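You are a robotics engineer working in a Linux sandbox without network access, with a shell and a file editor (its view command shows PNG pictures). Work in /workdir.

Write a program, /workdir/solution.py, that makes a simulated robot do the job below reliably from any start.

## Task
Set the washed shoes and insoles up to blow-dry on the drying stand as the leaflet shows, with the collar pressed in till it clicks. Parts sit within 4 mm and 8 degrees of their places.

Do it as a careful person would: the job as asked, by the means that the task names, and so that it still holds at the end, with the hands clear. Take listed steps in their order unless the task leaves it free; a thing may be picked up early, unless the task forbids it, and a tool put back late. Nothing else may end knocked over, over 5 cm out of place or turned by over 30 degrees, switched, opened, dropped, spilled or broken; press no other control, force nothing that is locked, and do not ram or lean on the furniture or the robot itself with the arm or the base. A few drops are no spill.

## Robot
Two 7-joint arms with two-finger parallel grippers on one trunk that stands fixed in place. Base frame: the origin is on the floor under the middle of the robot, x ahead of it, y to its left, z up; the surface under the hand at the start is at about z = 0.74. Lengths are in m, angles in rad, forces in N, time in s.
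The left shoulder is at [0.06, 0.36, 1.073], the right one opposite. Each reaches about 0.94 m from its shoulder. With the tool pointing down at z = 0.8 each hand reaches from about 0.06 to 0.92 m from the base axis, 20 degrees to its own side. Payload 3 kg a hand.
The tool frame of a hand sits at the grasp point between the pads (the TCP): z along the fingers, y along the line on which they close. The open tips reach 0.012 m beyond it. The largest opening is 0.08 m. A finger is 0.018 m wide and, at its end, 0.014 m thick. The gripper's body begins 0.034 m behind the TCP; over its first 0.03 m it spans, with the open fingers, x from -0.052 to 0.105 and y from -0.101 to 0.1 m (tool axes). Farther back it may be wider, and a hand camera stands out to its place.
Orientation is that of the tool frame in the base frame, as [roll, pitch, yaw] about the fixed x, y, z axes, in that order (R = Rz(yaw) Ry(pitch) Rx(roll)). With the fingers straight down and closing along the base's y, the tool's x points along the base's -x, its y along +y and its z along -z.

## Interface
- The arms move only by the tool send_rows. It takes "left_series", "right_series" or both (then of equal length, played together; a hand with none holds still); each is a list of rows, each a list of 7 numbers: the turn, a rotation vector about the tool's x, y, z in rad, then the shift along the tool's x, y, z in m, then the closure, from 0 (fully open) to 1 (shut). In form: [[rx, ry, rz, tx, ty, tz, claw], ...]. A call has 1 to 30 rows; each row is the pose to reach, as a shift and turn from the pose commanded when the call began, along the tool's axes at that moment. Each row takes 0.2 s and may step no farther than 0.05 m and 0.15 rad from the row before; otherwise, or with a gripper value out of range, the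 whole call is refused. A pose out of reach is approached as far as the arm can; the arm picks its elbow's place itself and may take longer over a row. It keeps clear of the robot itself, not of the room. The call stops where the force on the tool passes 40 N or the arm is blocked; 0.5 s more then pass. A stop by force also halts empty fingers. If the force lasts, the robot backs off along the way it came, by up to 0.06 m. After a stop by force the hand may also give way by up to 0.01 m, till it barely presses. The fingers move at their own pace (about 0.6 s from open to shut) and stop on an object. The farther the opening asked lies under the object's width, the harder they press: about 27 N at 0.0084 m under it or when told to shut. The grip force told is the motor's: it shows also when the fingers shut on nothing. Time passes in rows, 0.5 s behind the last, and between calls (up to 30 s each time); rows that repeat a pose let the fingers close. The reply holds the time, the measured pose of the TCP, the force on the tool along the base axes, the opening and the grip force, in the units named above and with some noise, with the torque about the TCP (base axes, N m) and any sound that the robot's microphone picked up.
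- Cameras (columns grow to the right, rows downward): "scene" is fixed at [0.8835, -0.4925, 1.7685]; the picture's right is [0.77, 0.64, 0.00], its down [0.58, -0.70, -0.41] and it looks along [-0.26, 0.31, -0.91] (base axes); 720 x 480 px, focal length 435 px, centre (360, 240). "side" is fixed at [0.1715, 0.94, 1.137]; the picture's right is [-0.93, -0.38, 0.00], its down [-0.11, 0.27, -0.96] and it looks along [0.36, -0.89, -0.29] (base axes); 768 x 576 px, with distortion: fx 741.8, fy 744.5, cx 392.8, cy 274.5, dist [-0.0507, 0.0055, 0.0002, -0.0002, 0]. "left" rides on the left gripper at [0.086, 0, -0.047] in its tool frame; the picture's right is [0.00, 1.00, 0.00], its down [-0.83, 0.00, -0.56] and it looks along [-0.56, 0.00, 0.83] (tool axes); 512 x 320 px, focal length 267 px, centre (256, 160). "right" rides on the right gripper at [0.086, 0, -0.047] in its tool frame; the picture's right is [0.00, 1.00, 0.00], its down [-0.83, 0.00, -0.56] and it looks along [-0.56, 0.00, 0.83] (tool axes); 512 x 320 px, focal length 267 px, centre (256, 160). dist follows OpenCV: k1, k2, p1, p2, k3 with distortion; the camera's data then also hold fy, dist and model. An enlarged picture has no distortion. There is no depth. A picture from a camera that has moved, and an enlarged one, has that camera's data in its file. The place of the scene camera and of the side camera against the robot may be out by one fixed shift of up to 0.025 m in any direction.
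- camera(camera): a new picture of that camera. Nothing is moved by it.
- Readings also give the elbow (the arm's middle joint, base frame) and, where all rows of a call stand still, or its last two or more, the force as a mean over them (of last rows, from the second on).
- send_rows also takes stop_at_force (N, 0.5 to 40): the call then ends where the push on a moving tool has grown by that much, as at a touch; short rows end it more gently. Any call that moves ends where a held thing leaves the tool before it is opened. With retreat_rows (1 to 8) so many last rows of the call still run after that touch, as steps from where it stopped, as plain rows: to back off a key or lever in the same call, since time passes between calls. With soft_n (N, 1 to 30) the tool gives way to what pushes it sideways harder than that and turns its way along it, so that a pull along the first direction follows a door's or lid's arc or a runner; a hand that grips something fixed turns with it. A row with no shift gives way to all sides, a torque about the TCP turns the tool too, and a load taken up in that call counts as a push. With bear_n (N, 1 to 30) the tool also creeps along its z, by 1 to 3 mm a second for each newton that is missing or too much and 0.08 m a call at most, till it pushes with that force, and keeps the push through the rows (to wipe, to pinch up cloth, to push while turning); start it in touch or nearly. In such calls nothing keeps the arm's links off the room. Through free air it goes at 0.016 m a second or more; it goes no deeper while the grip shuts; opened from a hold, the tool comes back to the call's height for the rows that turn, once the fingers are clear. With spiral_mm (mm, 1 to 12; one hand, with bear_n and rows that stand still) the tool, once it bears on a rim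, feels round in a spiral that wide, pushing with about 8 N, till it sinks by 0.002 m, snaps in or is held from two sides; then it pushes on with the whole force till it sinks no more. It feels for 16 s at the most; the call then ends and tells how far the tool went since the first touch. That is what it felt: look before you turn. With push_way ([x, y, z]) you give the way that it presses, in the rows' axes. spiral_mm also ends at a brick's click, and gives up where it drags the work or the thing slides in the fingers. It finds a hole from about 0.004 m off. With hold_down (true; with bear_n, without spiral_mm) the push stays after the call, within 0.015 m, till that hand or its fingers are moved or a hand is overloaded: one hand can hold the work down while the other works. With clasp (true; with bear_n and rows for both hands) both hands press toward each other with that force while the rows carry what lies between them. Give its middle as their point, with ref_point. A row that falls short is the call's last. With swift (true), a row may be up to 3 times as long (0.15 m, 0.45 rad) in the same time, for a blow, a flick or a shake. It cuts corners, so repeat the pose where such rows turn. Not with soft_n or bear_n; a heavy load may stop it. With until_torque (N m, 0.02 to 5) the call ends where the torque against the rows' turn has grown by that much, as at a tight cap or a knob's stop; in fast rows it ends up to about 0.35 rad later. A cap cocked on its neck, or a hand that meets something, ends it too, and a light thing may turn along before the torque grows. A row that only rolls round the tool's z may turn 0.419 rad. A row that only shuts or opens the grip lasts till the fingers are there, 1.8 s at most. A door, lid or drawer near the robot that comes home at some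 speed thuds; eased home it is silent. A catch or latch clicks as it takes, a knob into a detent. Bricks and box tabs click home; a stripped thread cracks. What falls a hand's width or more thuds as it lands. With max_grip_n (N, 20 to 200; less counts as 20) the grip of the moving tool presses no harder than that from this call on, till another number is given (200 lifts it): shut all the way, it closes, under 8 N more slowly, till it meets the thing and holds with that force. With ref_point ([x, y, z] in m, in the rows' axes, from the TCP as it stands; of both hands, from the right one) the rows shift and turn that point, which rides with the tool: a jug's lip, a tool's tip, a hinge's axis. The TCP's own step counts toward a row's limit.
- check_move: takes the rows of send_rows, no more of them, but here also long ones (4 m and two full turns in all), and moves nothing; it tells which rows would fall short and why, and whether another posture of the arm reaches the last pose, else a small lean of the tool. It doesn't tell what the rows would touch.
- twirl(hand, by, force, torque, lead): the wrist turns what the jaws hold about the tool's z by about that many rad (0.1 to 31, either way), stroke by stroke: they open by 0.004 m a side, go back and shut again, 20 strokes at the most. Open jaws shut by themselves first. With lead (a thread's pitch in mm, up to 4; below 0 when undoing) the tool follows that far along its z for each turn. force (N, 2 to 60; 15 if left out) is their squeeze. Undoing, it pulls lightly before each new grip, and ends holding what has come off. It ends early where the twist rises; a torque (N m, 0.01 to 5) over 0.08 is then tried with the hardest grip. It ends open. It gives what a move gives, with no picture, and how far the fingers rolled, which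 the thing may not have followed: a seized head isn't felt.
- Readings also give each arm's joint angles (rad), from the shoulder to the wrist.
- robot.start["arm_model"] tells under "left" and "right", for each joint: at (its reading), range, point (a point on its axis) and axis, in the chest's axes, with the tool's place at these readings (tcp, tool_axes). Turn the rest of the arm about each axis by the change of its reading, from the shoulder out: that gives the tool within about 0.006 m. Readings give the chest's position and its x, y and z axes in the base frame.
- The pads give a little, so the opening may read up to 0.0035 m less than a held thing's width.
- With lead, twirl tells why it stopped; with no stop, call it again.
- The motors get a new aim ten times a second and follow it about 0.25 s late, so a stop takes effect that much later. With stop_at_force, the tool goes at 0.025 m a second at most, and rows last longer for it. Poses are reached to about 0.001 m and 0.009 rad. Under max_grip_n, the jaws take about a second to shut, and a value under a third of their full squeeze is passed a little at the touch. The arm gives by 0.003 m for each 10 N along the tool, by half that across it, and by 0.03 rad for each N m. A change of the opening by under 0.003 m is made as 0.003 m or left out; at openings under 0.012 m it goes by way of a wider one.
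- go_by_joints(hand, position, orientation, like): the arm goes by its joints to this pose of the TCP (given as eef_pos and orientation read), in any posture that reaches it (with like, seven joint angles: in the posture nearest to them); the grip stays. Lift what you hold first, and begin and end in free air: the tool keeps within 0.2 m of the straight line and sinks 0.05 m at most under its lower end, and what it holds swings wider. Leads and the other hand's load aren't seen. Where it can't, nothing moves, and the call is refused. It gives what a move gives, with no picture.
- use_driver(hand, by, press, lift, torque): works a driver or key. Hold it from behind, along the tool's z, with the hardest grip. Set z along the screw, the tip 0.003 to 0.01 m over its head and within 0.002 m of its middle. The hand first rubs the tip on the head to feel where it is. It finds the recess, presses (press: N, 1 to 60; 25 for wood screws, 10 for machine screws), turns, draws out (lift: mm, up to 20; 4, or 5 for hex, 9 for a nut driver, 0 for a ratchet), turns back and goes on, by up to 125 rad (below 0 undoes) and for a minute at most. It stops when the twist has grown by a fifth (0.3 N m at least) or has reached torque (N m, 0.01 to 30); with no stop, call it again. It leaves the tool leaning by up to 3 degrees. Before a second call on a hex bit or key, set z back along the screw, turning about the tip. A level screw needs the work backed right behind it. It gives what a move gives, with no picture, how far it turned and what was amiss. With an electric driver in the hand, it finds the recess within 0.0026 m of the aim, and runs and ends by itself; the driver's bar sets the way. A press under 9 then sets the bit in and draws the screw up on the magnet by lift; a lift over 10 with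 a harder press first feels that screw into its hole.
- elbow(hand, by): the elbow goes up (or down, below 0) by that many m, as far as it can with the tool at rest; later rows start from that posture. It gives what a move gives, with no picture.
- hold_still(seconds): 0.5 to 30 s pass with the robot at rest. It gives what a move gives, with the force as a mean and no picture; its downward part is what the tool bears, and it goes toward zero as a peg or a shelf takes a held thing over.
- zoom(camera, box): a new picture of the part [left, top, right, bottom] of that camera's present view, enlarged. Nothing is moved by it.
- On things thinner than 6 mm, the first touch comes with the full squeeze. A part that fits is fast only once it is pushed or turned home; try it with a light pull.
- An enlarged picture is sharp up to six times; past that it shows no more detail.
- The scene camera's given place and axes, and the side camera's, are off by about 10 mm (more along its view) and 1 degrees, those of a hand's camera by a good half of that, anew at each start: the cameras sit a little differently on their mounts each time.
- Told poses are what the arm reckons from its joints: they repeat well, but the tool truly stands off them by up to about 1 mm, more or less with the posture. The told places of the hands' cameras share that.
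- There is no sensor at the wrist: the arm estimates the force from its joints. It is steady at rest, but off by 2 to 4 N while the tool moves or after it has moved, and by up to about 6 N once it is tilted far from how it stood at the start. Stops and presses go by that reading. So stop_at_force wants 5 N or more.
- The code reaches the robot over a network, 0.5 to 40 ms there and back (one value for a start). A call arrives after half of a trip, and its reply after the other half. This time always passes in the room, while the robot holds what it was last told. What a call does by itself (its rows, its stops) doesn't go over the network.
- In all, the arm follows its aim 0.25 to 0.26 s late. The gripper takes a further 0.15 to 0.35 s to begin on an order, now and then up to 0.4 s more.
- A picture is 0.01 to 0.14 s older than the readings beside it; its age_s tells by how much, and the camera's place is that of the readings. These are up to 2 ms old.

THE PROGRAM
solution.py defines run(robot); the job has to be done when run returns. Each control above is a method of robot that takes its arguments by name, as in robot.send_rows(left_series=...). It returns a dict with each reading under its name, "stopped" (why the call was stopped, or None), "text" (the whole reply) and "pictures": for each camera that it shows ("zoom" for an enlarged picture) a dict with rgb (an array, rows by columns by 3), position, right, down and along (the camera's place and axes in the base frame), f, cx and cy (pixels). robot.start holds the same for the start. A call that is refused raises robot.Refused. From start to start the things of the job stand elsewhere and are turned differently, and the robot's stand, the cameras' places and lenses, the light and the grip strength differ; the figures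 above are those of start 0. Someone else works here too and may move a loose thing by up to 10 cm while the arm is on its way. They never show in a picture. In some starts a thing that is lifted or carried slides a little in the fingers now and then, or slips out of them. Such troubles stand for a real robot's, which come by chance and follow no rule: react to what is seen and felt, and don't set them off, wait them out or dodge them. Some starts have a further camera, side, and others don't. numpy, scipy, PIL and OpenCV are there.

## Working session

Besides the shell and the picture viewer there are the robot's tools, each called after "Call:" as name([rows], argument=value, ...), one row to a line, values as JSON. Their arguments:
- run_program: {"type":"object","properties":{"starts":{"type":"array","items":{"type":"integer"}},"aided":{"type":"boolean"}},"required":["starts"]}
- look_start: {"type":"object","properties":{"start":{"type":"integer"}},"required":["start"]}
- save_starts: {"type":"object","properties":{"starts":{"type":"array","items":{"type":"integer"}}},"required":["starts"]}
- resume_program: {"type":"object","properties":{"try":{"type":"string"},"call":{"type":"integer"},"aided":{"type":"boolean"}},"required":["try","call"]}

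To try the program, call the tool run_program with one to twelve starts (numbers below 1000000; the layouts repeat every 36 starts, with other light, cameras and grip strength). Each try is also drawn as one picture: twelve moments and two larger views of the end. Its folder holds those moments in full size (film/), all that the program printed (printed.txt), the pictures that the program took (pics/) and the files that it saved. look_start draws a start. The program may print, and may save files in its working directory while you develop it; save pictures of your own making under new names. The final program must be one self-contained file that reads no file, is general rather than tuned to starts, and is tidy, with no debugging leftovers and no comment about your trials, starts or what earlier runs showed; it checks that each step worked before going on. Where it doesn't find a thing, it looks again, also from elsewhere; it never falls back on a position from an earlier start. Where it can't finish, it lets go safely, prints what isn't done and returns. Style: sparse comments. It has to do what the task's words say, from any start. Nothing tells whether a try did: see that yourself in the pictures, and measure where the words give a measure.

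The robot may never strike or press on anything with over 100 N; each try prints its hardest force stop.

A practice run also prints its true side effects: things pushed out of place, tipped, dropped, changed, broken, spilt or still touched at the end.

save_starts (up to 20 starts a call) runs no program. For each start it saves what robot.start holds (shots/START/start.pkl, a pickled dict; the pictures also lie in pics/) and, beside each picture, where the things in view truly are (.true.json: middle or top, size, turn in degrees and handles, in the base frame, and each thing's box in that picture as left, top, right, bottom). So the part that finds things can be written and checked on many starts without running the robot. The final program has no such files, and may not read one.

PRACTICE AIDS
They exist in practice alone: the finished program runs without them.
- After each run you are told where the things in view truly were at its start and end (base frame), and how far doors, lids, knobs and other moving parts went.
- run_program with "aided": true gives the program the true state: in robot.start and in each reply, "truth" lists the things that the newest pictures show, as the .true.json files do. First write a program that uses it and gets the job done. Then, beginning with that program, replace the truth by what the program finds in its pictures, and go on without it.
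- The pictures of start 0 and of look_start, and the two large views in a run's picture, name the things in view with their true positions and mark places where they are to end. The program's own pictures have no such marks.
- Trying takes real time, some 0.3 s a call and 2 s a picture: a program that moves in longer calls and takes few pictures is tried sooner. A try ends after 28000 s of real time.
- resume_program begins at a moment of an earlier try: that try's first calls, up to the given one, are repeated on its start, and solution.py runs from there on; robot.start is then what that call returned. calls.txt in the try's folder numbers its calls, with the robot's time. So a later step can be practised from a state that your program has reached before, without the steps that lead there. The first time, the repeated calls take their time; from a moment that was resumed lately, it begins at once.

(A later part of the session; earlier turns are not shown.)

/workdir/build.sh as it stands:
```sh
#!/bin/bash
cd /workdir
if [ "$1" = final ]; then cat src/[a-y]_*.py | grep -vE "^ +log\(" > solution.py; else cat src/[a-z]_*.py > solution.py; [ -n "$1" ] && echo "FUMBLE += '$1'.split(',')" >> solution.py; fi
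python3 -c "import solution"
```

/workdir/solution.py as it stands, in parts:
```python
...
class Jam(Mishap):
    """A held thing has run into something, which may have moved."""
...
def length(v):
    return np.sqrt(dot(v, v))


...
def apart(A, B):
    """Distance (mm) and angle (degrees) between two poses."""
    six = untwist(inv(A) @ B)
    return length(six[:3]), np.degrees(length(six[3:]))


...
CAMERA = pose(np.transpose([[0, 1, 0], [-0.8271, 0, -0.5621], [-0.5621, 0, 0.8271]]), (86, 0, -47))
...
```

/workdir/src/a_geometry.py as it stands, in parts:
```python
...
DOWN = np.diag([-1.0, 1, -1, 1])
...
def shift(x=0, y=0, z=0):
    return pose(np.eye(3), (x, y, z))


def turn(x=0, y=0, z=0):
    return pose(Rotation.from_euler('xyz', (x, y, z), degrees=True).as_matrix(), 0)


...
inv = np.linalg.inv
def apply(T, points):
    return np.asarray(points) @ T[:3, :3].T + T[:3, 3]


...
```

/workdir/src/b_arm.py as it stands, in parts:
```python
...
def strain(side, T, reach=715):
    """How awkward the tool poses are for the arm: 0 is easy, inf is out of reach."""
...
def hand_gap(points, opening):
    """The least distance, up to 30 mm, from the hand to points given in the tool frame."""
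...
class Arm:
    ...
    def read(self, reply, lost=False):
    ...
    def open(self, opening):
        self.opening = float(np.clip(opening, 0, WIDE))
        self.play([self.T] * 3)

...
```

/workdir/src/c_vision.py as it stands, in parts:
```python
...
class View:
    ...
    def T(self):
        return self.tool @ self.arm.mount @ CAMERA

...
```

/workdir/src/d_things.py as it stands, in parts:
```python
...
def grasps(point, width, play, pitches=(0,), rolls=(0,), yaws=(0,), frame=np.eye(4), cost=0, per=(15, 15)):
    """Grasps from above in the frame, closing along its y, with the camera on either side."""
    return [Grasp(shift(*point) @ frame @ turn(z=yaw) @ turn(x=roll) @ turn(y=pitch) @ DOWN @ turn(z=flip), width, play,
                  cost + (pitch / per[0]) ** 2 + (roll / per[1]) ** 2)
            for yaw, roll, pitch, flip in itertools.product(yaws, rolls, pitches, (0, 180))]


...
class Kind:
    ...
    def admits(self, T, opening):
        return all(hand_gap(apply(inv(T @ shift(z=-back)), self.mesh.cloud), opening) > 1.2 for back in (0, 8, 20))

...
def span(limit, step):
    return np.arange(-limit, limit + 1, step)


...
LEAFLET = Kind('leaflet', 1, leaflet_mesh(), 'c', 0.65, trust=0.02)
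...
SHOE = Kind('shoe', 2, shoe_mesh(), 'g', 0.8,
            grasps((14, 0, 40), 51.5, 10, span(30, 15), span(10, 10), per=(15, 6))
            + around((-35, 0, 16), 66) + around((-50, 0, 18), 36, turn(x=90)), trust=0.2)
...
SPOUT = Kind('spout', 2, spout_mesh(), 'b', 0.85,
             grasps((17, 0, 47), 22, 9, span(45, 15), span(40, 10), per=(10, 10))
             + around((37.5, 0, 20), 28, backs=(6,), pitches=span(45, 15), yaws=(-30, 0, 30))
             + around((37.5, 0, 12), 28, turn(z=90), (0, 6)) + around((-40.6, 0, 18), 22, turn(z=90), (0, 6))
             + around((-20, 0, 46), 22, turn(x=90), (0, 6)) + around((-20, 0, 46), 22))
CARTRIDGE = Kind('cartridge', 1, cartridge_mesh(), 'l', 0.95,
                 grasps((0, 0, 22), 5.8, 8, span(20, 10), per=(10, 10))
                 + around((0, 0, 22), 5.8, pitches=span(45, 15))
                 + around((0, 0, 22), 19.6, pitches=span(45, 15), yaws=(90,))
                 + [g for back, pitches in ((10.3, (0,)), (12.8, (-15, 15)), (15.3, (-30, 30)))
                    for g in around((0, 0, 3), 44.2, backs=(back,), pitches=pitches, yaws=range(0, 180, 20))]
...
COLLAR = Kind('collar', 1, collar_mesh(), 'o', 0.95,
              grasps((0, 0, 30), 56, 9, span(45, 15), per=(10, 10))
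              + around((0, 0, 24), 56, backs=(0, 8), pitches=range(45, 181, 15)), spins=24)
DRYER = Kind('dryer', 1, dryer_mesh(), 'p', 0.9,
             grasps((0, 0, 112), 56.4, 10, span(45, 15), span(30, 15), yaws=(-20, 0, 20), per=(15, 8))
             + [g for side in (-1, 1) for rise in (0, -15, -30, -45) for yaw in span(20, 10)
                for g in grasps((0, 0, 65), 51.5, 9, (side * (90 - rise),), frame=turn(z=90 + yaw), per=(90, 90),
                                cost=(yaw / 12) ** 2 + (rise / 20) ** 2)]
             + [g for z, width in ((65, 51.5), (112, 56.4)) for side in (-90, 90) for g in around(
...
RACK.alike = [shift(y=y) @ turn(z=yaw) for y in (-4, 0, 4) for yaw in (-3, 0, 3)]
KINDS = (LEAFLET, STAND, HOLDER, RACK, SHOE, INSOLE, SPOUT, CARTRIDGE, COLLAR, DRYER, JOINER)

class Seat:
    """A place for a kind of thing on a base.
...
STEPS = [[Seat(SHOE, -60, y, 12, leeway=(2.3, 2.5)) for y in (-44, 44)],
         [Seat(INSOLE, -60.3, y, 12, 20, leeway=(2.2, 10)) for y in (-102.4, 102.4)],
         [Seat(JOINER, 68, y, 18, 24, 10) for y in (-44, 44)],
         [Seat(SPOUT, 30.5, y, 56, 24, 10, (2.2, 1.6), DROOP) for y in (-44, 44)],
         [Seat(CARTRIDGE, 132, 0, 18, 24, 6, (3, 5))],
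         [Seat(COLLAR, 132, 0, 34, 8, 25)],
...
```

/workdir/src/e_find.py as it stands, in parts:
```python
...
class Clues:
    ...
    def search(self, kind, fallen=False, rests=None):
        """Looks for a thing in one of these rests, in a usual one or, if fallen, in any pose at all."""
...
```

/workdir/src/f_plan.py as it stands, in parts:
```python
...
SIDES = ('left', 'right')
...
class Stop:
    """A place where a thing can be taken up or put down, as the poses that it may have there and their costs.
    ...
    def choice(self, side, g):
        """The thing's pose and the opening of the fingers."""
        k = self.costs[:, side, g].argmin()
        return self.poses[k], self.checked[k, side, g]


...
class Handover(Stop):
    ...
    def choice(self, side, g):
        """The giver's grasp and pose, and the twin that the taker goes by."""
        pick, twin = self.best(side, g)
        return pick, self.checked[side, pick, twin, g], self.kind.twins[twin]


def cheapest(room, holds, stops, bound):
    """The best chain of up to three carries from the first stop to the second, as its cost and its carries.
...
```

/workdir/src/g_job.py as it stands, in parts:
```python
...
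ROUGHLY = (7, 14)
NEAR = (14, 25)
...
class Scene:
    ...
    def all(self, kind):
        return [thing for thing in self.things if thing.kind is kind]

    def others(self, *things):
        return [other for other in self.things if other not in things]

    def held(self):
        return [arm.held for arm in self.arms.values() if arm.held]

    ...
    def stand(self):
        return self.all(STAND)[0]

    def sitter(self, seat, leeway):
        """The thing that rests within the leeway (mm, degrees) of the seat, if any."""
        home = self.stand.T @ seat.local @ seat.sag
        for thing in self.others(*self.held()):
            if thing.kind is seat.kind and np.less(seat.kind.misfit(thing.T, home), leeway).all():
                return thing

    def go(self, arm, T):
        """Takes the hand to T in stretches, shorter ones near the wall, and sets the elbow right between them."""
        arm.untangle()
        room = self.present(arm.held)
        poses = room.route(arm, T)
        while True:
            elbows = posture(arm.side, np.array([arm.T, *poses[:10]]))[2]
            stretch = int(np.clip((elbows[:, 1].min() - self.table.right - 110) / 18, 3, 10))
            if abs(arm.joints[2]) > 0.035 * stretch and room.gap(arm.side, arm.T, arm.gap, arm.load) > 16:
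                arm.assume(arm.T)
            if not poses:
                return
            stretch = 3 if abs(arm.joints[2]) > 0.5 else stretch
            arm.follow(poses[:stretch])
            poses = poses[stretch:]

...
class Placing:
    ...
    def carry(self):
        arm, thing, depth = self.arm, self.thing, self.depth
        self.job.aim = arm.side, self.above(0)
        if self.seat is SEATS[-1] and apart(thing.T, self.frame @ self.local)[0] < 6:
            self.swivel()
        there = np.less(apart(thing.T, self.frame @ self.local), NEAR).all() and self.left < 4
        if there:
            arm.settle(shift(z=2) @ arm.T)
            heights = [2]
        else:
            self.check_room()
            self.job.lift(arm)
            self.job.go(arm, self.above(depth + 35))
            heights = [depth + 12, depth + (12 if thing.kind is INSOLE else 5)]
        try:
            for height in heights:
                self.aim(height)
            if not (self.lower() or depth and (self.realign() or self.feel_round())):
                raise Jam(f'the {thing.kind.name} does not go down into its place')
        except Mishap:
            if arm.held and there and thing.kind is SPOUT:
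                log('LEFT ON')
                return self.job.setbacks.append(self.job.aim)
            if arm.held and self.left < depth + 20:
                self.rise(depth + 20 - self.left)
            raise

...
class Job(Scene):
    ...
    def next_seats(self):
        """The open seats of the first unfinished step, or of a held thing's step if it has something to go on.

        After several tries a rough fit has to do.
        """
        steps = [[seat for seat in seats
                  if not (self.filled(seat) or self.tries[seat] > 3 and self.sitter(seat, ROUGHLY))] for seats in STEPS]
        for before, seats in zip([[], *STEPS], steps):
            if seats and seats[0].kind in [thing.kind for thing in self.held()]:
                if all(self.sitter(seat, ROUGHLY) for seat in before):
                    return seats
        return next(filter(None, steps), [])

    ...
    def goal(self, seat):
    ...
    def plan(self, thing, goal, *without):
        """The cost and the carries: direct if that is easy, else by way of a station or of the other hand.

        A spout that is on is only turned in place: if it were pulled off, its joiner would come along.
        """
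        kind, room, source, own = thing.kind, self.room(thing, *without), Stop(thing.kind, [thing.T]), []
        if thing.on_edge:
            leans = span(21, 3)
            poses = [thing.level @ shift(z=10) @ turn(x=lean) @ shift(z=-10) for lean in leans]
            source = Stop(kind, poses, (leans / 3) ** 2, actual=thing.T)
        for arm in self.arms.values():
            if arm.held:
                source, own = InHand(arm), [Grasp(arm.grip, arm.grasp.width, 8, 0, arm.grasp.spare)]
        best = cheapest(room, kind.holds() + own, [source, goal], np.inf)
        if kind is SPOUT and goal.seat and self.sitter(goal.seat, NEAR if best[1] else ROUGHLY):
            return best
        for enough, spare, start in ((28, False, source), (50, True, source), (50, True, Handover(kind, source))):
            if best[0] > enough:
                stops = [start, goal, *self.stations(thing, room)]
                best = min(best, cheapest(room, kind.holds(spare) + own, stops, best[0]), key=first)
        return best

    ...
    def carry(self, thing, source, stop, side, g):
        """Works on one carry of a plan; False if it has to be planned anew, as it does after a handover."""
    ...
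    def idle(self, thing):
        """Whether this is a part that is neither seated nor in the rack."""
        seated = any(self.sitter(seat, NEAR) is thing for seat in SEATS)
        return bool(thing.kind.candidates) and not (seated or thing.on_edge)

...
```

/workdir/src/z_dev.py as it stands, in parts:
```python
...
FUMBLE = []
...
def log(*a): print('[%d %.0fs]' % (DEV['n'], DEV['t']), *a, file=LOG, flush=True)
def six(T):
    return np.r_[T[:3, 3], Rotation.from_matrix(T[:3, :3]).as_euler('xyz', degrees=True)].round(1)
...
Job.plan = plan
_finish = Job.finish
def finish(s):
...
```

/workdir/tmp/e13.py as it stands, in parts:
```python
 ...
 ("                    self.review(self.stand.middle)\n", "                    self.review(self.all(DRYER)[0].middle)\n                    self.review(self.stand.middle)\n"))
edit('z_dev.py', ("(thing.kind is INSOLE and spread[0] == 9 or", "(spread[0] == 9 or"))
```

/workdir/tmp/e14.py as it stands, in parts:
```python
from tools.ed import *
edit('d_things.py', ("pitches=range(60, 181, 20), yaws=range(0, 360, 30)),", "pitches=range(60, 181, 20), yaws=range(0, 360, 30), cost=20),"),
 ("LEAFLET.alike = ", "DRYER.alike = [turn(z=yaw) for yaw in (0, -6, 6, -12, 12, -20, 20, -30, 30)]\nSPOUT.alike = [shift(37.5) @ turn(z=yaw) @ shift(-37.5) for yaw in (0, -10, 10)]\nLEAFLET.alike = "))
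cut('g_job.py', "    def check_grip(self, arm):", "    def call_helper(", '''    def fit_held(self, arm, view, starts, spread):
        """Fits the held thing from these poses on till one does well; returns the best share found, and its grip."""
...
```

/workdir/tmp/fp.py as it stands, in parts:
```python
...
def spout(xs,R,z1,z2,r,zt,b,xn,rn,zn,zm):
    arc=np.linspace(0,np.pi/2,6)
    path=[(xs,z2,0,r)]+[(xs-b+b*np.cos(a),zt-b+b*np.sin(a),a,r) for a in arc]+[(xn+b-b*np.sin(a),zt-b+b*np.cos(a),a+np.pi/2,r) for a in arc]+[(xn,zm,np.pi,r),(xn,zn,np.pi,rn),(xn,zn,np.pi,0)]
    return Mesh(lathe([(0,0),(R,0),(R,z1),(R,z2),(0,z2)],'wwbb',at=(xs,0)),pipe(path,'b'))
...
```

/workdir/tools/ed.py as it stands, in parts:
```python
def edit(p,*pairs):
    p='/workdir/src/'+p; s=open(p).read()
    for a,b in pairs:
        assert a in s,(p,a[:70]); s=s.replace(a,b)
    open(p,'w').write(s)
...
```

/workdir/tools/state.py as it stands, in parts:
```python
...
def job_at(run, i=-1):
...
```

```bash
cd /workdir && python3 - <<'E'
import glob,re
for f in sorted(glob.glob('runs/0[5-8]*/log.txt')):
    kind=None; buf=[]
    L=open(f).read().split('\n')
    for i,l in enumerate(L):
        m=re.search(r'TAKE \w+ (\w+)',l)
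        if m: kind=m.group(1)
        if 'spiral: left' in l:
            nxt=[x for x in L[i+1:i+40] if re.search('put: left|MISHAP',x)][:1]
            prev=[re.search(r'left (-?[\d.]+)',x).group(1) for x in L[max(0,i-40):i] if re.search('(touch|bear): left',x)]
            print(f[5:18],kind,prev,l[l.index('left'):][:75],'=>',nxt and nxt[0][nxt[0].index(']')+1:][:60])
E
echo; python3 - <<'E'
import glob,re,collections
C=collections.Counter()
for f in sorted(glob.glob('/workdir/runs/0[7-8]*/log.txt')):
    kind=None; seq=[]
    for l in open(f):
        m=re.search(r'TAKE \w+ (\w+)',l)
        if m: kind=m.group(1)
        if ' PUT ' in l: seq=[]
        m=re.search(r'(touch|bear|spiral): left (-?[\d.]+)',l)
        if m: seq.append(m.group(1)[0]+m.group(2))
        if 'ADOPT' in l: seq.append('A')
        if ('put: left' in l or 'MISHAP' in l) and seq and kind in('spout','joiner'):
            C[kind]+=1
            if any(s[0]=='t' and float(s[1:])>15 for s in seq): print(f[14:27],kind,seq,l[l.index(']')+1:].strip()[:60])
            seq=[]
print(C)
E
```

```text
050_start42/l joiner ['24.0', '23.9', '24.0', '24.6'] left 0.9 off [ 0.6  3.1 -0.2 -1.1 -0.3 -0. ] =>  put: left 0.7
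050_start42/l collar ['0.3', '8.2', '8.2', '8.1', '8.2'] left 1.9 off [-3.2 -1.1  0.8  1.3 -0.7 -0.5] =>  put: left -0.3
050_start42/l dryer ['3.0', '28.5', '28.2', '28.5', '28.2'] left 28.0 off [ 1.2 -1.9 -0.4  0.7  1.2  0.6] =>  MISHAP the dryer does not go down into its place
050_start50/l joiner ['0.1', '24.2', '24.0', '23.7', '23.6'] left -0.2 off [ 2.5  1.3  0.  -0.   0.4 -0.1] =>  put: left -0.3
050_start50/l spout ['0.1', '24.0', '23.7', '23.8', '23.5'] left -0.2 off [-2.  -2.9  0.  -0.5 -0.7  0.2] =>  put: left -0.5
050_start50/l collar ['0.0', '7.9', '7.7', '8.0', '7.7'] left 1.5 off [-1.6 -2.6 -0.   1.4  0.2  0.2] =>  put: left -0.7
050_start50/l dryer ['1.2', '26.6', '26.5', '26.7', '26.5'] left -1.6 off [ 0.  -2.7  4.6 -2.2  2.6 -1.2] =>  put: left -1.6
050_start50/l dryer ['26.7', '26.5', '27.9', '27.7', '28.0', '28.1'] left 27.7 off [-1.2  2.3  0.  -0.1 -0.2  1. ] =>  MISHAP the dryer does not go down into its place
050_start58/l joiner ['0.5', '23.6', '23.6', '23.7', '23.5'] left -0.3 off [ 1.1  1.5 -0.  -0.1  0.3 -0.4] =>  put: left -0.5
050_start58/l spout ['-0.1', '23.8', '23.5', '23.6', '23.9'] left -0.5 off [ 4.5  3.4 -0.   1.   1.1 -0.2] =>  put: left -0.6
050_start58/l collar ['-0.1', '8.1', '7.8', '9.3', '7.8'] left 1.7 off [-3.7 -0.7  0.1 -0.3 -2.4 -1.9] =>  put: left 0.4
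050_start58/l dryer ['-0.1', '28.3', '27.8', '28.5', '28.7'] left 28.1 off [-2.6 -1.8  0.1 -0.5  1.3  0.9] =>  MISHAP the dryer does not go down into its place
050_start85/l spout ['-0.1', '24.2', '24.0', '24.3', '23.2'] left -0.7 off [ 1.1  3.2  0.   1.3 -0.2  0.5] =>  put: left -0.8
050_start85/l collar ['0.4', '7.6', '7.5', '7.5', '7.5'] left 1.3 off [ 1.2  2.5  0.  -1.3 -0.5 -0. ] =>  put: left -0.6
050_start85/l dryer ['29.4', '29.0', '27.9', '27.7'] left 27.4 off [-1.4  0.6 -0.2 -0.1 -0.5 -1.3] =>  MISHAP the dryer does not go down into its place
052_start119/ collar ['-0.1', '8.1', '7.7', '7.7', '8.4'] left 3.1 off [-0.4  0.6  0.   0.  -1.  -3.9] =>  put: left 2.8
057_start128/ collar ['0.2', '7.7', '7.5', '7.5', '8.1'] left 1.8 off [ 0.6 -0.2 -0.  -0.2 -0.6  0.3] =>  put: left 0.3
061_start123/ joiner ['1.2', '24.0', '23.9', '24.0', '23.5'] left -0.2 off [-1.   1.1  0.  -0.1  1.  -0.2] =>  put: left -0.3
062_start148/ collar ['8.3', '8.1', '8.4', '8.2'] left 1.8 off [ 1.1 -0.4  0.  -0.2  2.   0.5] =>  put: left 0.2
062_start151/ dryer ['25.4', '25.2', '25.4', '25.6'] left -1.3 off [ 0.  -2.1 -2.2 -0.6  0.2 -0.6] =>  put: left -1.3
064_start33/l dryer ['7.5', '2.0', '27.7', '27.7', '27.9', '27.7'] left 2.1 off [-0.  -0.6  0.1  0.3  1.4 -3.5] =>  put: left 2.1
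073_start232/ dryer ['27.9', '27.8', '27.1', '27.0'] left 0.1 off [ 0.1  1.  -3.   0.7 -2.8  1.9] =>  put: left 0.1
073_start232/ dryer ['28.7', '28.1', '28.5', '28.7'] left 29.0 off [ 0.8 -2.9 -0.1 -0.4  1.4 -0.7] =>  MISHAP the dryer does not go down into its place
078_start240/ dryer ['23.5', '24.1', '24.1', '24.1'] left -2.9 off [ 0.   0.9 -0.1  0.4 -0.9  3.6] =>  put: left -2.9
079_start248/ dryer ['1.2', '26.2', '26.0', '26.2', '26.0'] left -1.5 off [ 0.   1.  -0.9  0.7  0.1 -0.1] =>  put: left -1.5
082_start265/ dryer ['27.3', '28.3', '28.3', '28.4'] left 28.8 off [-1.6  0.5 -0.2  0.8 -3.6 -1.1] =>  MISHAP the dryer does not go down into its place
083_start271/ dryer ['1.2', '12.4', '12.4', '12.6', '12.5'] left -15.1 off [ 0.  -2.1 -0.3  0.9  0.6  0.3] =>  put: left -1.3
083_start272/ spout ['-0.6', '22.7', '22.3', '23.7', '23.2'] left 23.1 off [-4.4 -0.6 -0.2 -0.5 -0.4  0.8] =>  MISHAP the spout does not go down into its place
083_start277/ dryer ['1.0', '24.6', '24.8', '24.6', '24.6'] left -2.3 off [ 0.1 -0.7 -1.4 -0.2 -0.7  1.8] =>  put: left -2.3
084_start271/ dryer ['1.1', '29.8', '29.7', '29.6', '29.5'] left 2.2 off [ 0.  -1.3 -0.8 -0.3  0.1  2. ] =>  put: left 2.2
086_start304/ spout ['22.9', '22.7', '23.2', '23.7'] left -0.5 off [ 2.   1.1  0.1  0.3 -0.9 -0.7] =>  put: left -0.5
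087_start311/ dryer ['1.6', '25.8', '25.6', '26.3', '26.1'] left 2.4 off [ 0.  -0.7 -0.4  0.3  0.3 -4.1] =>  put: left 2.4

073_start226/ joiner ['t23.3', 'b15.8', 'b-0.1'] put: left -0.2
073_start228/ spout ['t23.9', 'b23.6', 't22.8', 'b1.1'] put: left 0.6
073_start231/ spout ['t23.9', 'b11.1', 'b-0.3'] put: left -0.3
078_start235/ spout ['t23.1', 'b2.0'] put: left -0.4
078_start236/ spout ['t24.4', 'b0.2'] put: left 0.1
078_start238/ spout ['t23.6', 'b2.2'] put: left -0.3
078_start240/ spout ['t24.1', 'b-0.4'] put: left -0.7
078_start242/ spout ['A', 't24.8', 'A', 'b22.5', 'b21.2', 'A', 't-0.2'] put: left -0.9
078_start244/ joiner ['t23.6', 'b11.3', 'b1.2'] put: left 1.1
078_start244/ joiner ['t22.7', 'b-0.2'] put: left -0.3
078_start244/ spout ['t23.7', 'b11.9', 'b1.2'] put: left -0.5
079_start249/ joiner ['t22.7', 'b9.0', 'b-0.0'] put: left -0.0
079_start249/ spout ['t23.2', 'b9.0', 'b-0.4'] put: left -0.5
079_start252/ spout ['t23.4', 'b-0.8'] put: left -0.8
079_start255/ joiner ['t22.8', 'b-0.2'] put: left -0.2
079_start256/ spout ['A', 't25.9', 'A', 'b11.6', 'b2.9'] put: left -0.3
081_start236/ spout ['A', 't16.0', 'A', 'b9.8', 'b4.3'] put: left 2.7
081_start250/ spout ['t23.7', 'b-0.4'] put: left -0.4
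082_start258/ joiner ['t22.7', 'b-0.4'] put: left -0.4
082_start259/ spout ['t24.0', 'b23.5', 't-0.0'] put: left -0.5
082_start261/ joiner ['t22.4', 'b-0.5'] put: left -0.5
082_start263/ joiner ['A', 't22.7', 'b-0.0'] put: left -0.0
082_start269/ spout ['t23.4', 'b-0.4'] put: left -0.4
083_start272/ spout ['A', 't22.7', 'b22.3', 'A', 't23.7', 'b23.2', 's23.1'] MISHAP the spout does not go down into its place
083_start273/ joiner ['t23.1', 'b9.8', 'b0.2'] put: left 0.2
083_start274/ spout ['t23.1', 'A', 'b23.9', 't24.3', 'A', 'b2.4'] put: left 0.4
083_start277/ spout ['t23.8', 'b23.7', 't22.1', 'b-0.3'] put: left -0.3
084_start265/ spout ['t23.4', 'b-0.6'] put: left -0.6
084_start265/ spout ['t23.9', 'b23.6', 't23.2', 'A', 'b-0.9'] put: left -0.9
085_start286/ joiner ['t22.8', 'b7.4', 'b-0.1'] put: left -0.1
085_start287/ joiner ['t23.1', 'b5.6', 'b0.1'] put: left 0.1
085_start291/ joiner ['t23.2', 'b0.1'] put: left -0.0
085_start292/ joiner ['t23.1', 'b0.2'] put: left 0.1
086_start302/ spout ['t23.3', 'b9.7', 'b-0.4'] put: left -0.6
086_start304/ spout ['A', 't22.9', 'b22.7', 't23.2', 'A', 'b23.7', 's-0.5'] put: left -0.5
087_start310/ joiner ['t23.6', 'b10.2', 'b0.1'] put: left -0.0
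087_start317/ joiner ['t22.3', 'b4.0'] put: left -0.3
087_start317/ spout ['t23.2', 'b-0.8'] put: left -0.8
Counter({'spout': 337, 'joiner': 215})
```

```bash
cd /workdir && ./build.sh && cat > tmp/t1.py <<'E'
from tools.state import *
import glob,time
for run in ('087_start306','087_start310','087_start317','087_start309'):
    job=job_at(run); job.built_in={}
    for k in (CARTRIDGE,COLLAR,DRYER):
        job.things=[t for t in job.things if t.kind is not k]
    job.headroom=lambda:0
    print(run, six(job.stand.T))
    for seat in STEPS[0]:
        shoe=job.sitter(seat,NEAR); T0=shoe.T
        for d in ((0,0,0),(9,4,6),(9,-4,-6),(0,6,0),(0,-6,0),(-6,0,4)):
            shoe.T=job.stand.T@seat.local@shift(d[0],d[1])@turn(z=d[2])
            holds=[g for x,z,w in ((-35,20,64),(-20,22,60)) for g in grasps((x,0,z),w,7,span(30,15),span(10,10),per=(30,6)) if SHOE.admits(g.T,g.opening)]
            room=job.room(shoe); t=time.time()
            c,carries=cheapest(room,holds,[Stop(SHOE,[shoe.T]),job.goal(seat)],np.inf)
            print(' ',seat.local[1,3],d,len(holds),round(c,1),carries and (SIDES[carries[0][2]],six(holds[carries[0][3]].T@DOWN),carries[0][0].choice(*carries[0][2:])[1]))
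        shoe.T=T0
E
./py tmp/t1.py
```

```text
087_start306 [595.8 -42.6  -0.    0.    0.  -91.4]
  -44.0 (0, 0, 0) 16 inf []
  -44.0 (9, 4, 6) 16 inf []
  -44.0 (9, -4, -6) 16 inf []
  -44.0 (0, 6, 0) 16 inf []
  -44.0 (0, -6, 0) 16 inf []
  -44.0 (-6, 0, 4) 16 inf []
  44.0 (0, 0, 0) 16 inf []
  44.0 (9, 4, 6) 16 inf []
  44.0 (9, -4, -6) 16 inf []
  44.0 (0, 6, 0) 16 inf []
  44.0 (0, -6, 0) 16 inf []
  44.0 (-6, 0, 4) 16 inf []
087_start310 [627.1  20.    0.    0.    0.  -89.9]
  -44.0 (0, 0, 0) 16 inf []
  -44.0 (9, 4, 6) 16 inf []
  -44.0 (9, -4, -6) 16 inf []
  -44.0 (0, 6, 0) 16 inf []
  -44.0 (0, -6, 0) 16 inf []
  -44.0 (-6, 0, 4) 16 inf []
  44.0 (0, 0, 0) 16 inf []
  44.0 (9, 4, 6) 16 inf []
  44.0 (9, -4, -6) 16 inf []
  44.0 (0, 6, 0) 16 inf []
  44.0 (0, -6, 0) 16 inf []
  44.0 (-6, 0, 4) 16 inf []
087_start317 [571.2  66.5  -0.   -0.   -0.  176.8]
  -44.0 (0, 0, 0) 16 inf []
  -44.0 (9, 4, 6) 16 inf []
  -44.0 (9, -4, -6) 16 inf []
  -44.0 (0, 6, 0) 16 inf []
  -44.0 (0, -6, 0) 16 inf []
  -44.0 (-6, 0, 4) 16 inf []
  44.0 (0, 0, 0) 16 inf []
  44.0 (9, 4, 6) 16 inf []
  44.0 (9, -4, -6) 16 inf []
  44.0 (0, 6, 0) 16 inf []
  44.0 (0, -6, 0) 16 inf []
  44.0 (-6, 0, 4) 16 inf []
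087_start309 [618.2  59.   -0.    0.    0.  -92.8]
  -44.0 (0, 0, 0) 16 inf []
  -44.0 (9, 4, 6) 16 inf []
  -44.0 (9, -4, -6) 16 inf []
  -44.0 (0, 6, 0) 16 inf []
  -44.0 (0, -6, 0) 16 inf []
  -44.0 (-6, 0, 4) 16 inf []
  44.0 (0, 0, 0) 16 inf []
  44.0 (9, 4, 6) 16 inf []
  44.0 (9, -4, -6) 16 inf []
  44.0 (0, 6, 0) 16 inf []
  44.0 (0, -6, 0) 16 inf []
  44.0 (-6, 0, 4) 16 inf []
```

```bash
cd /workdir && sed -n 1,110p src/b_arm.py; cat > tmp/t2.py <<'E'
from tools.state import *
job=job_at('087_start310'); job.built_in={}
job.things=[t for t in job.things if t.kind not in (CARTRIDGE,COLLAR,DRYER)]
job.headroom=lambda:0
seat=STEPS[0][0]; shoe=job.sitter(seat,NEAR); shoe.T=job.stand.T@seat.local
for x,z,w in ((-50,22,58),(-35,20,64),(-35,24,62),(-20,24,59),(-20,28,58),(-10,30,56),(-10,35,54),(0,36,53),(0,40,52)):
  for g in grasps((x,0,z),w,6,span(45,15)):
    T=shoe.T@g.T
    if g.T[0,0]>0: continue
    own=min(hand_gap(apply(inv(g.T@shift(z=-b)),SHOE.mesh.cloud),g.opening) for b in (0,8,20))
    if own<0: continue
    gaps={t.kind.name[:3]:9e9 for t in job.others(shoe)}
    for t in job.others(shoe): gaps[t.kind.name[:3]]=min(gaps[t.kind.name[:3]],round(hand_gap(apply(inv(T)@t.T,t.mesh.cloud),g.opening),1))
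    print((x,z),six(g.T@DOWN)[3:],'own %.1f'%own,{k:float(v) for k,v in gaps.items() if v<12},[round(float(strain(s,T)),1) for s in SIDES])
E
./py tmp/t2.py
```

```text
# ---------------------------------------------------------------- arms

SHOULDER = {'left': np.array([60, 360, 333.0]), 'right': np.array([60, -360, 333.0])}
CAMERA = pose(np.transpose([[0, 1, 0], [-0.8271, 0, -0.5621], [-0.5621, 0, 0.8271]]), (86, 0, -47))
WIDE = 80


def posture(side, T):
    """Joint angles with the elbow up for tool poses T, with the wrist, the elbow and the wrist's distance."""
    x, z = T[..., :3, 0], T[..., :3, 2]
    wrist = hub = T[..., :3, 3] - 207 * z
    for _ in range(6):
        line = wrist - SHOULDER[side]
        way, span = unit(line), np.clip(length(line), 200, 719.3)
        left = unit(np.cross(UP, way))
        above = np.cross(way, left)
        dip = np.arccos((span ** 2 + 392.8 ** 2 - 326.6 ** 2) / (2 * span * 392.8)) + 0.2116
        forearm = way * np.cos(dip)[..., None] - above * np.sin(dip)[..., None]
        bend = np.cross(forearm, z)
        bent_back = (dot(bend, left) < 0) & (dot(forearm, z) > 0.88)
        hinge = bend * np.where(bent_back, -1, 1)[..., None] + 0.15 * left
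        hinge = unit(hinge - z * dot(hinge, z)[..., None])
        out = np.cross(z, hinge)
        wrist = hub - 88 * out
    rise = np.arccos((span ** 2 + 326.6 ** 2 - 392.8 ** 2) / (2 * span * 326.6))
    elbow = SHOULDER[side] + 326.6 * (way * np.cos(rise)[..., None] + above * np.sin(rise)[..., None])
    sign = 1 if side == 'right' else -1
    joints = np.stack([sign * np.arctan2(way[..., 1], way[..., 0]), np.arccos(way[..., 2]) - rise - 0.2554, 0 * dip,
                       dip + rise + 0.2554, sign * np.arctan2(dot(hinge, np.cross(forearm, left)), dot(hinge, left)),
                       np.arctan2(dot(forearm, out), dot(forearm, z)),
                       wrap(sign * np.arctan2(dot(x, hinge), -dot(x, out)) + 0.785) - 0.785], -1)
    return joints, wrist, elbow, length(wrist - SHOULDER[side])


def excess(value, easy, scale):
    return (np.maximum(value - easy, 0) / scale) ** 2


def strain(side, T, reach=715):
    """How awkward the tool poses are for the arm: 0 is easy, inf is out of reach."""
    joints, wrist, _, span = posture(side, T)
    across, roll, bend, spin = joints[..., 0], abs(joints[..., 4]), joints[..., 5], abs(joints[..., 6] + 0.785)
    cost = (excess(span, 690, 14) + excess(spin, 2.1, 0.3) + excess(280, wrist[..., 0], 25) + excess(across, 0.95, 0.1)
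            + 0.1 * spin + 0.5 * roll ** 2 + excess(roll, 1.5, 0.2))
    fine = (span < reach) & (span > 270) & (wrist[..., 0] > 200) & (across < 1.25)
    return np.where(fine & (spin < 2.7) & (roll < 2.1) & (bend > -0.35) & (bend < 2.8), cost, np.inf)


def sweep(side, A, B):
    """Poses on the straight line from A to B that turn the hand the way its joints would."""
    ends = np.array([A, B])
    joints = posture(side, ends)[0]
    joints[:, ::2] *= 1 if side == 'right' else -1

    def blend(pair, steps):
        return np.linspace(pair[0], pair[1], steps + 1)

    def turns(steps):
        q = blend(joints, steps)
        R = Rotation.from_euler('ZY', np.c_[q[:, 0], q[:, 1] + q[:, 3]]) * Rotation.from_euler('ZYZ', q[:, 4:])
        errors = (R[[0, -1]].inv() * Rotation.from_matrix(ends[:, :3, :3])).as_rotvec()
        return R * Rotation.from_rotvec(blend(errors, steps))

    R = turns(20)
    steps = int(max(apart(A, B)[0] / 35, 20 * (R[:-1].inv() * R[1:]).magnitude().max() / 0.125)) + 1
    return list(map(pose, turns(steps).as_matrix(), blend(ends[:, :3, 3], steps)))[1:]


def hand_boxes(opening):
    """The hand as boxes (low and high corner) in the tool frame; the fingers come first."""
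    g = opening / 2
    finger = [((-9, g, -7), (9, g + 13.5, 12)), ((-10, g + 2, -17), (10, g + 19, -7)),
              ((-10.5, g + 3, -34), (10.5, g + 26, -17))]
    other = [((a[0], -b[1], a[2]), (b[0], -a[1], b[2])) for a, b in finger]
    return np.array([*finger, *other, ((-20, -101, -55), (20, 101, -34)), ((-32, -103, -100), (32, 103, -55)),
                     ((-53, -19, -82), (-20, 19, -43)), ((20, -24, -100), (112, 24, -35)),
                     ((-55, -55, -290), (55, 55, -100))], float)


def hand_corners(opening):
    boxes = hand_boxes(opening)
    return np.vstack([boxes[:, pick, (0, 1, 2)] for pick in itertools.product((0, 1), repeat=3)])


@functools.cache
def hand_mesh(opening):
    """The hand without its wrist, in the tool frame."""
    return Mesh(*[block(*(low + high)[:2] / 2, *(high - low)[:2] / 2, (low[2], high[2]), 'w')
                  for low, high in hand_boxes(opening)[:-1]])


def hand_gap(points, opening):
    """The least distance, up to 30 mm, from the hand to points given in the tool frame."""
    points = points[(points[:, 2] < 42) & (points[:, 2] > -320) & (abs(points[:, 1]) < 133)
                    & (abs(points[:, 0] - 28) < 114)]
    gap = 30.0
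    for low, high in hand_boxes(opening):
        outside = np.maximum(low - points, points - high)
        outside = outside[outside.max(1) < gap]
        if len(outside):
            gap = min(gap, (length(np.maximum(outside, 0)) + np.minimum(outside.max(1), 0)).min())
    return gap


class Arm:
    """grip is the tool's pose in the frame of the held thing; seen is the same as the hand's camera makes it out.

    width is the gap at which the fingers first held it.
(-50, 22) [  0. -45.   0.] own 1.9 {'sta': -3.5, 'ins': -3.2, 'sho': 5.8} [1.0, inf]
(-50, 22) [  0. -30.   0.] own 1.9 {'sta': 2.5, 'ins': -3.0, 'sho': 7.1} [0.6, inf]
(-50, 22) [  0. -15.   0.] own 1.9 {'sta': 3.2, 'ins': -2.2, 'sho': 6.7} [0.2, inf]
(-50, 22) [0. 0. 0.] own 1.5 {'sta': 3.3, 'ins': -2.2, 'sho': 5.9} [0.0, inf]
(-35, 20) [  0. -30.   0.] own 3.7 {'sta': -1.1, 'ins': -5.9, 'sho': 1.0} [0.6, inf]
(-35, 20) [  0. -15.   0.] own 4.4 {'sta': 0.2, 'ins': -5.9, 'sho': 2.1} [0.2, inf]
(-35, 24) [  0. -30.   0.] own 3.5 {'sta': 1.2, 'ins': -4.3, 'sho': 3.5} [0.6, inf]
(-35, 24) [  0. -15.   0.] own 3.5 {'sta': 1.2, 'ins': -2.7, 'sho': 4.0} [0.2, inf]
(-35, 24) [0. 0. 0.] own 2.6 {'sta': 1.3, 'ins': -0.2, 'sho': 2.4} [0.0, inf]
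(-20, 24) [  0. -15.   0.] own 2.6 {'sta': 5.2, 'ins': -2.6, 'sho': 2.2} [0.2, inf]
(-20, 28) [  0. -30.   0.] own 3.1 {'sta': -1.7, 'ins': -2.4, 'sho': 4.9} [0.6, inf]
(-20, 28) [  0. -15.   0.] own 3.4 {'sta': 9.1, 'ins': 0.6, 'sho': 4.4} [0.2, inf]
(-20, 28) [0. 0. 0.] own 2.2 {'sta': 10.1, 'ins': 2.2, 'sho': 2.2, 'spo': 3.1} [0.0, inf]
(-10, 30) [  0. -15.   0.] own 4.1 {'sta': 11.1, 'ins': 2.4, 'sho': 4.0, 'spo': 8.2} [0.2, inf]
(-10, 30) [0. 0. 0.] own 0.2 {'ins': 2.6, 'sho': 0.2, 'spo': -6.3} [0.0, inf]
(-10, 35) [  0. -30.   0.] own 4.2 {'sta': -0.6, 'ins': 3.6, 'sho': 7.6} [0.6, inf]
(-10, 35) [  0. -15.   0.] own 4.2 {'ins': 6.1, 'sho': 7.0, 'spo': 9.7} [0.2, inf]
(-10, 35) [0. 0. 0.] own 4.0 {'ins': 6.0, 'sho': 5.2, 'spo': -4.5} [0.0, inf]
(0, 36) [  0. -30.   0.] own 0.1 {'sta': -4.8, 'ins': 3.3, 'sho': 6.0} [0.6, inf]
(0, 36) [  0. -15.   0.] own 4.8 {'ins': 6.5, 'sho': 6.2, 'spo': 2.6} [0.2, inf]
(0, 36) [0. 0. 0.] own 3.4 {'ins': 3.5, 'sho': 3.7, 'spo': -10.6} [0.0, inf]
(0, 36) [ 0. 15.  0.] own 0.6 {'ins': 0.0, 'sho': 0.9, 'spo': -12.4} [0.0, inf]
(0, 40) [  0. -30.   0.] own 3.5 {'sta': -1.3, 'ins': 7.0, 'sho': 8.9} [0.6, inf]
(0, 40) [  0. -15.   0.] own 4.4 {'ins': 7.3, 'sho': 8.1, 'spo': 5.2} [0.2, inf]
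(0, 40) [0. 0. 0.] own 4.4 {'ins': 6.9, 'sho': 7.3, 'spo': -8.6} [0.0, inf]
(0, 40) [ 0. 15.  0.] own 4.3 {'ins': 2.2, 'sho': 4.7, 'spo': -14.2} [0.0, inf]
```

```bash
cd /workdir && sed -i 's/holds=\[g for x,z,w.*/holds=[g for x,z,w in ((-10,35,55),(-18,33,56.5)) for g in grasps((x,0,z),w,6,(-25,-20,-15,-10),span(6,6),span(5,5),per=(30,6)) if SHOE.admits(g.T,g.opening)]/' tmp/t1.py && sed -i 's/(-6,0,4))/(-6,0,4),(13,-7,-9),(5,8,-8))/' tmp/t1.py && ./py tmp/t1.py
```

```text
087_start306 [595.8 -42.6  -0.    0.    0.  -91.4]
  -44.0 (0, 0, 0) 142 17.4 ('left', array([-10.,   0.,  35.,   0., -15.,   0.]), 67)
  -44.0 (9, 4, 6) 142 20.9 ('left', array([-18.,   0.,  33.,   0., -15.,   0.]), 68.5)
  -44.0 (9, -4, -6) 142 20.9 ('left', array([-10.,   0.,  35.,   0., -20.,   0.]), 62)
  -44.0 (0, 6, 0) 142 21.2 ('left', array([-10.,   0.,  35.,   0., -20.,   5.]), 62)
  -44.0 (0, -6, 0) 142 24.4 ('left', array([-10.,   0.,  35.,   0., -15.,   0.]), 62)
  -44.0 (-6, 0, 4) 142 18.0 ('left', array([-10.,   0.,  35.,   0., -15.,  -5.]), 67)
  -44.0 (13, -7, -9) 142 24.4 ('left', array([-10.,   0.,  35.,   0., -20.,   0.]), 62)
  -44.0 (5, 8, -8) 142 34.2 ('left', array([-10. ,   0. ,  35. ,   6.2, -14.9,   3.4]), 62)
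  44.0 (0, 0, 0) 142 18.0 ('left', array([-10.,   0.,  35.,   0., -15.,  -5.]), 67)
  44.0 (9, 4, 6) 142 20.8 ('left', array([-10.,   0.,  35.,   0., -20.,   0.]), 62)
  44.0 (9, -4, -6) 142 21.6 ('left', array([-10.,   0.,  35.,   0., -20.,  -5.]), 62)
  44.0 (0, 6, 0) 142 23.8 ('left', array([-10.,   0.,  35.,   0., -15.,   0.]), 62)
  44.0 (0, -6, 0) 142 23.0 ('left', array([-10.,   0.,  35.,   0., -20.,  -5.]), 62)
  44.0 (-6, 0, 4) 142 17.5 ('left', array([-10.,   0.,  35.,   0., -15.,  -5.]), 67)
  44.0 (13, -7, -9) 142 24.1 ('left', array([-18.,   0.,  33.,   0., -20.,   0.]), 68.5)
  44.0 (5, 8, -8) 142 34.8 ('left', array([-10. ,   0. ,  35. ,   6.2, -14.9,  -6.6]), 67)
087_start310 [627.1  20.    0.    0.    0.  -89.9]
  -44.0 (0, 0, 0) 142 18.0 ('left', array([-10.,   0.,  35.,   0., -15.,  -5.]), 62)
  -44.0 (9, 4, 6) 142 21.4 ('left', array([-18.,   0.,  33.,   0., -15.,   0.]), 68.5)
  -44.0 (9, -4, -6) 142 22.0 ('left', array([-10.,   0.,  35.,   0., -20.,  -5.]), 62)
  -44.0 (0, 6, 0) 142 20.7 ('left', array([-10.,   0.,  35.,  -0., -15.,   5.]), 62)
  -44.0 (0, -6, 0) 142 25.9 ('left', array([-10.,   0.,  35.,   0., -15.,  -5.]), 62)
  -44.0 (-6, 0, 4) 142 18.3 ('left', array([-10.,   0.,  35.,   0., -15.,  -5.]), 62)
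  -44.0 (13, -7, -9) 142 26.3 ('left', array([-18.,   0.,  33.,  -0., -15.,   5.]), 63.5)
  -44.0 (5, 8, -8) 142 31.6 ('right', array([ -10.,    0.,   35.,    0.,   25., -175.]), 62)
  44.0 (0, 0, 0) 142 17.4 ('left', array([-10.,   0.,  35.,   0., -15.,   0.]), 67)
  44.0 (9, 4, 6) 142 20.7 ('left', array([-10.,   0.,  35.,   0., -20.,   5.]), 62)
  44.0 (9, -4, -6) 142 20.7 ('left', array([-18.,   0.,  33.,   0., -15.,   0.]), 68.5)
  44.0 (0, 6, 0) 142 23.4 ('left', array([-10.,   0.,  35.,   0., -15.,   0.]), 62)
  44.0 (0, -6, 0) 142 21.4 ('left', array([-10.,   0.,  35.,   0., -15.,  -5.]), 62)
  44.0 (-6, 0, 4) 142 16.8 ('left', array([-10.,   0.,  35.,   0., -15.,  -5.]), 67)
  44.0 (13, -7, -9) 142 22.6 ('left', array([-10.,   0.,  35.,   0., -20.,  -5.]), 67)
  44.0 (5, 8, -8) 142 33.3 ('left', array([-10. ,   0. ,  35. ,   6.2, -14.9,  -1.6]), 67)
087_start317 [571.2  66.5  -0.   -0.   -0.  176.8]
  -44.0 (0, 0, 0) 142 18.0 ('left', array([-10.,   0.,  35.,   0., -15.,   0.]), 67)
  -44.0 (9, 4, 6) 142 21.0 ('left', array([-18.,   0.,  33.,   0., -15.,   0.]), 68.5)
  -44.0 (9, -4, -6) 142 20.9 ('left', array([-18.,   0.,  33.,   0., -15.,   0.]), 63.5)
  -44.0 (0, 6, 0) 142 21.6 ('left', array([-10.,   0.,  35.,   0., -20.,   5.]), 62)
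  -44.0 (0, -6, 0) 142 23.9 ('left', array([-10.,   0.,  35.,   0., -15.,   0.]), 62)
  -44.0 (-6, 0, 4) 142 17.9 ('left', array([-10.,   0.,  35.,   0., -15.,  -5.]), 67)
  -44.0 (13, -7, -9) 142 23.8 ('left', array([-10.,   0.,  35.,   0., -20.,   0.]), 62)
  -44.0 (5, 8, -8) 142 inf []
  44.0 (0, 0, 0) 142 17.5 ('right', array([-10.,   0.,  35.,  -0., -15.,   5.]), 62)
  44.0 (9, 4, 6) 142 21.1 ('right', array([-10.,   0.,  35.,   0., -20.,   0.]), 62)
  44.0 (9, -4, -6) 142 20.5 ('right', array([-10.,   0.,  35.,   0., -20.,   0.]), 67)
  44.0 (0, 6, 0) 142 24.6 ('right', array([-10.,   0.,  35.,   0., -15.,   0.]), 62)
  44.0 (0, -6, 0) 142 21.4 ('right', array([-10.,   0.,  35.,   0., -15.,  -5.]), 62)
  44.0 (-6, 0, 4) 142 17.0 ('left', array([-10.,   0.,  35.,  -0., -15.,   5.]), 67)
  44.0 (13, -7, -9) 142 22.6 ('right', array([-10.,   0.,  35.,   0., -20.,  -5.]), 67)
  44.0 (5, 8, -8) 142 35.4 ('right', array([-10. ,   0. ,  35. ,   6.2, -14.9,   3.4]), 62)
087_start309 [618.2  59.   -0.    0.    0.  -92.8]
  -44.0 (0, 0, 0) 142 17.6 ('left', array([-10.,   0.,  35.,   0., -15.,   0.]), 67)
  -44.0 (9, 4, 6) 142 20.0 ('left', array([-10.,   0.,  35.,   0., -20.,   0.]), 67)
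  -44.0 (9, -4, -6) 142 20.8 ('left', array([-10.,   0.,  35.,   0., -20.,  -5.]), 62)
  -44.0 (0, 6, 0) 142 20.8 ('left', array([-10.,   0.,  35.,  -0., -15.,   5.]), 62)
  -44.0 (0, -6, 0) 142 24.5 ('left', array([-10.,   0.,  35.,   0., -15.,  -5.]), 62)
  -44.0 (-6, 0, 4) 142 17.9 ('left', array([-10.,   0.,  35.,   0., -15.,  -5.]), 67)
  -44.0 (13, -7, -9) 142 24.5 ('left', array([-10.,   0.,  35.,   0., -20.,   0.]), 62)
  -44.0 (5, 8, -8) 142 30.5 ('left', array([-10.,   0.,  35.,   0., -20.,   5.]), 62)
  44.0 (0, 0, 0) 142 16.9 ('left', array([-10.,   0.,  35.,  -0., -15.,   5.]), 67)
  44.0 (9, 4, 6) 142 20.3 ('left', array([-10.,   0.,  35.,   0., -20.,   0.]), 62)
  44.0 (9, -4, -6) 142 19.5 ('left', array([-10.,   0.,  35.,   0., -20.,   0.]), 67)
  44.0 (0, 6, 0) 142 23.8 ('left', array([-10.,   0.,  35.,  -0., -15.,   5.]), 62)
  44.0 (0, -6, 0) 142 19.7 ('left', array([-10.,   0.,  35.,   0., -15.,  -5.]), 62)
  44.0 (-6, 0, 4) 142 16.1 ('left', array([-10.,   0.,  35.,  -0., -15.,   5.]), 67)
  44.0 (13, -7, -9) 142 22.3 ('left', array([-10.,   0.,  35.,   0., -20.,  -5.]), 67)
  44.0 (5, 8, -8) 142 30.8 ('left', array([-10. ,   0. ,  35. ,   6.4, -19.9,  -2.2]), 67)
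```

```bash
cd /workdir && cat > tmp/e1.py <<'E'
from tools.ed import edit
edit('d_things.py',
("KINDS = (LEAFLET,", """UNDER_SPOUT = [g for x, z, width in ((-10, 35, 55), (-18, 33, 56.5))
               for g in grasps((x, 0, z), width, 6, (-25, -20, -15), span(6, 6), per=(30, 6))]
KINDS = (LEAFLET,"""))
edit('g_job.py',
("""    def go(self, arm, T):
""", """    def trapped(self, thing):
        \"\"\"Whether this is a shoe into which a spout reaches.\"\"\"
        return thing.kind is SHOE and any(
            length(apply(inv(thing.T), spout.middle) - (88, 0, 70)) < 35 for spout in self.all(SPOUT))

    def go(self, arm, T):
"""),
("""        arm, thing, depth = self.arm, self.thing, self.depth
        self.job.aim""", """        arm, thing, depth, trapped = self.arm, self.thing, self.depth, self.job.trapped(self.thing)
        self.job.aim"""),
("there = np.less(apart(thing.T", "there = trapped or np.less(apart(thing.T"),
("if arm.held and there and thing.kind is SPOUT:", "if arm.held and (trapped or there and thing.kind is SPOUT):"),
("""        for before, seats in zip([[], *STEPS], steps):
            if seats and seats[0].kind in [thing.kind for thing in self.held()]:
                if all(self.sitter(seat, ROUGHLY) for seat in before):
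""", """        for before, seats in zip([[], *STEPS], steps):
            if seats and seats[0].kind in [thing.kind for thing in self.held()]:
                if all(self.sitter(seat, ROUGHLY) for seat in before + STEPS[0] * (seats[0].kind is SPOUT)):
"""),
("""its joiner would come along.
""", """its joiner would come along.
        A shoe under it can only be slid.
"""),
("""        best = cheapest(room, kind.holds() + own, [source, goal], np.inf)
        if kind is SPOUT and goal.seat and self.sitter(goal.seat, NEAR if best[1] else ROUGHLY):
""", """        trapped = self.trapped(thing)
        best = cheapest(room, (UNDER_SPOUT if trapped else kind.holds()) + own, [source, goal], np.inf)
        if trapped or kind is SPOUT and goal.seat and self.sitter(goal.seat, NEAR if best[1] else ROUGHLY):
"""),
("not (seated or thing.on_edge)", "not (seated or thing.on_edge or self.trapped(thing))"),
)
edit('z_dev.py',
("_finish = Job.finish", """_bring = Job.bring
def bring(s, seats):
    key = 'shove' + seats[0].kind.name[:3]
    if key in FUMBLE and not s.held():
        FUMBLE.remove(key); rng = np.random.default_rng(int(1e3 * abs(s.stand.T[0, 3])))
        for _ in range(20):
            k = rng.integers(2); sign = rng.choice([-1, 1]); shoe = s.sitter(STEPS[0][k], NEAR)
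            seat = Seat(SHOE, 0, 0, 0); seat.local = STEPS[0][k].local @ shift(rng.uniform(-7, 10), sign * rng.uniform(2, 5)) @ turn(z=-sign * rng.uniform(0, 6))
            cost, carries = s.plan(shoe, s.goal(seat))
            if carries:
                log('SHOVE', k, six(inv(STEPS[0][k].local) @ seat.local), cost)
                s.carry(shoe, *carries[0]); s.tries[STEPS[0][k]] = 1
                raise Jam('SHOVED')
    _bring(s, seats)
Job.bring = bring
_finish = Job.finish"""))
E
python3 -m tmp.e1 2>&1 || ./py tmp/e1.py; ./build.sh 'shovecar,shovedry' && cat > tmp/t3.py <<'E'
from tools.off import *
print(len(UNDER_SPOUT), sum(SHOE.admits(g.T,g.opening) for g in UNDER_SPOUT))
for g in UNDER_SPOUT: print(six(g.T@DOWN), SHOE.admits(g.T,g.opening), round(length(SHOE.mesh.cloud - apply(g.T, CAMERA[:3, 3])).min()))
E
./py tmp/t3.py; grep -n "^FUMBLE" solution.py
```

```text
36 36
[-10.    0.   35.   -6.6 -24.9   2.8] True 25
[ -10.     0.    35.     6.6   24.9 -177.2] True 53
[-10.    0.   35.   -6.4 -19.9   2.2] True 31
[ -10.     0.    35.     6.4   19.9 -177.8] True 46
[-10.    0.   35.   -6.2 -14.9   1.6] True 37
[ -10.     0.    35.     6.2   14.9 -178.4] True 39
[-10.   0.  35.   0. -25.   0.] True 25
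[-10.   0.  35.   0.  25. 180.] True 54
[-10.   0.  35.   0. -20.   0.] True 31
[-10.   0.  35.   0.  20. 180.] True 47
[-10.   0.  35.   0. -15.   0.] True 37
[-10.   0.  35.   0.  15. 180.] True 40
[-10.    0.   35.    6.6 -24.9  -2.8] True 25
[-10.    0.   35.   -6.6  24.9 177.2] True 53
[-10.    0.   35.    6.4 -19.9  -2.2] True 31
[-10.    0.   35.   -6.4  19.9 177.8] True 46
[-10.    0.   35.    6.2 -14.9  -1.6] True 37
[-10.    0.   35.   -6.2  14.9 178.4] True 39
[-18.    0.   33.   -6.6 -24.9   2.8] True 30
[ -18.     0.    33.     6.6   24.9 -177.2] True 53
[-18.    0.   33.   -6.4 -19.9   2.2] True 35
[ -18.     0.    33.     6.4   19.9 -177.8] True 46
[-18.    0.   33.   -6.2 -14.9   1.6] True 40
[ -18.     0.    33.     6.2   14.9 -178.4] True 39
[-18.   0.  33.   0. -25.   0.] True 30
[-18.   0.  33.   0.  25. 180.] True 54
[-18.   0.  33.   0. -20.   0.] True 35
[-18.   0.  33.   0.  20. 180.] True 47
[-18.   0.  33.   0. -15.   0.] True 40
[-18.   0.  33.   0.  15. 180.] True 40
[-18.    0.   33.    6.6 -24.9  -2.8] True 30
[-18.    0.   33.   -6.6  24.9 177.2] True 53
[-18.    0.   33.    6.4 -19.9  -2.2] True 35
[-18.    0.   33.   -6.4  19.9 177.8] True 46
[-18.    0.   33.    6.2 -14.9  -1.6] True 40
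[-18.    0.   33.   -6.2  14.9 178.4] True 39
2414:FUMBLE = []
2599:FUMBLE += 'shovecar,shovedry'.split(',')
```

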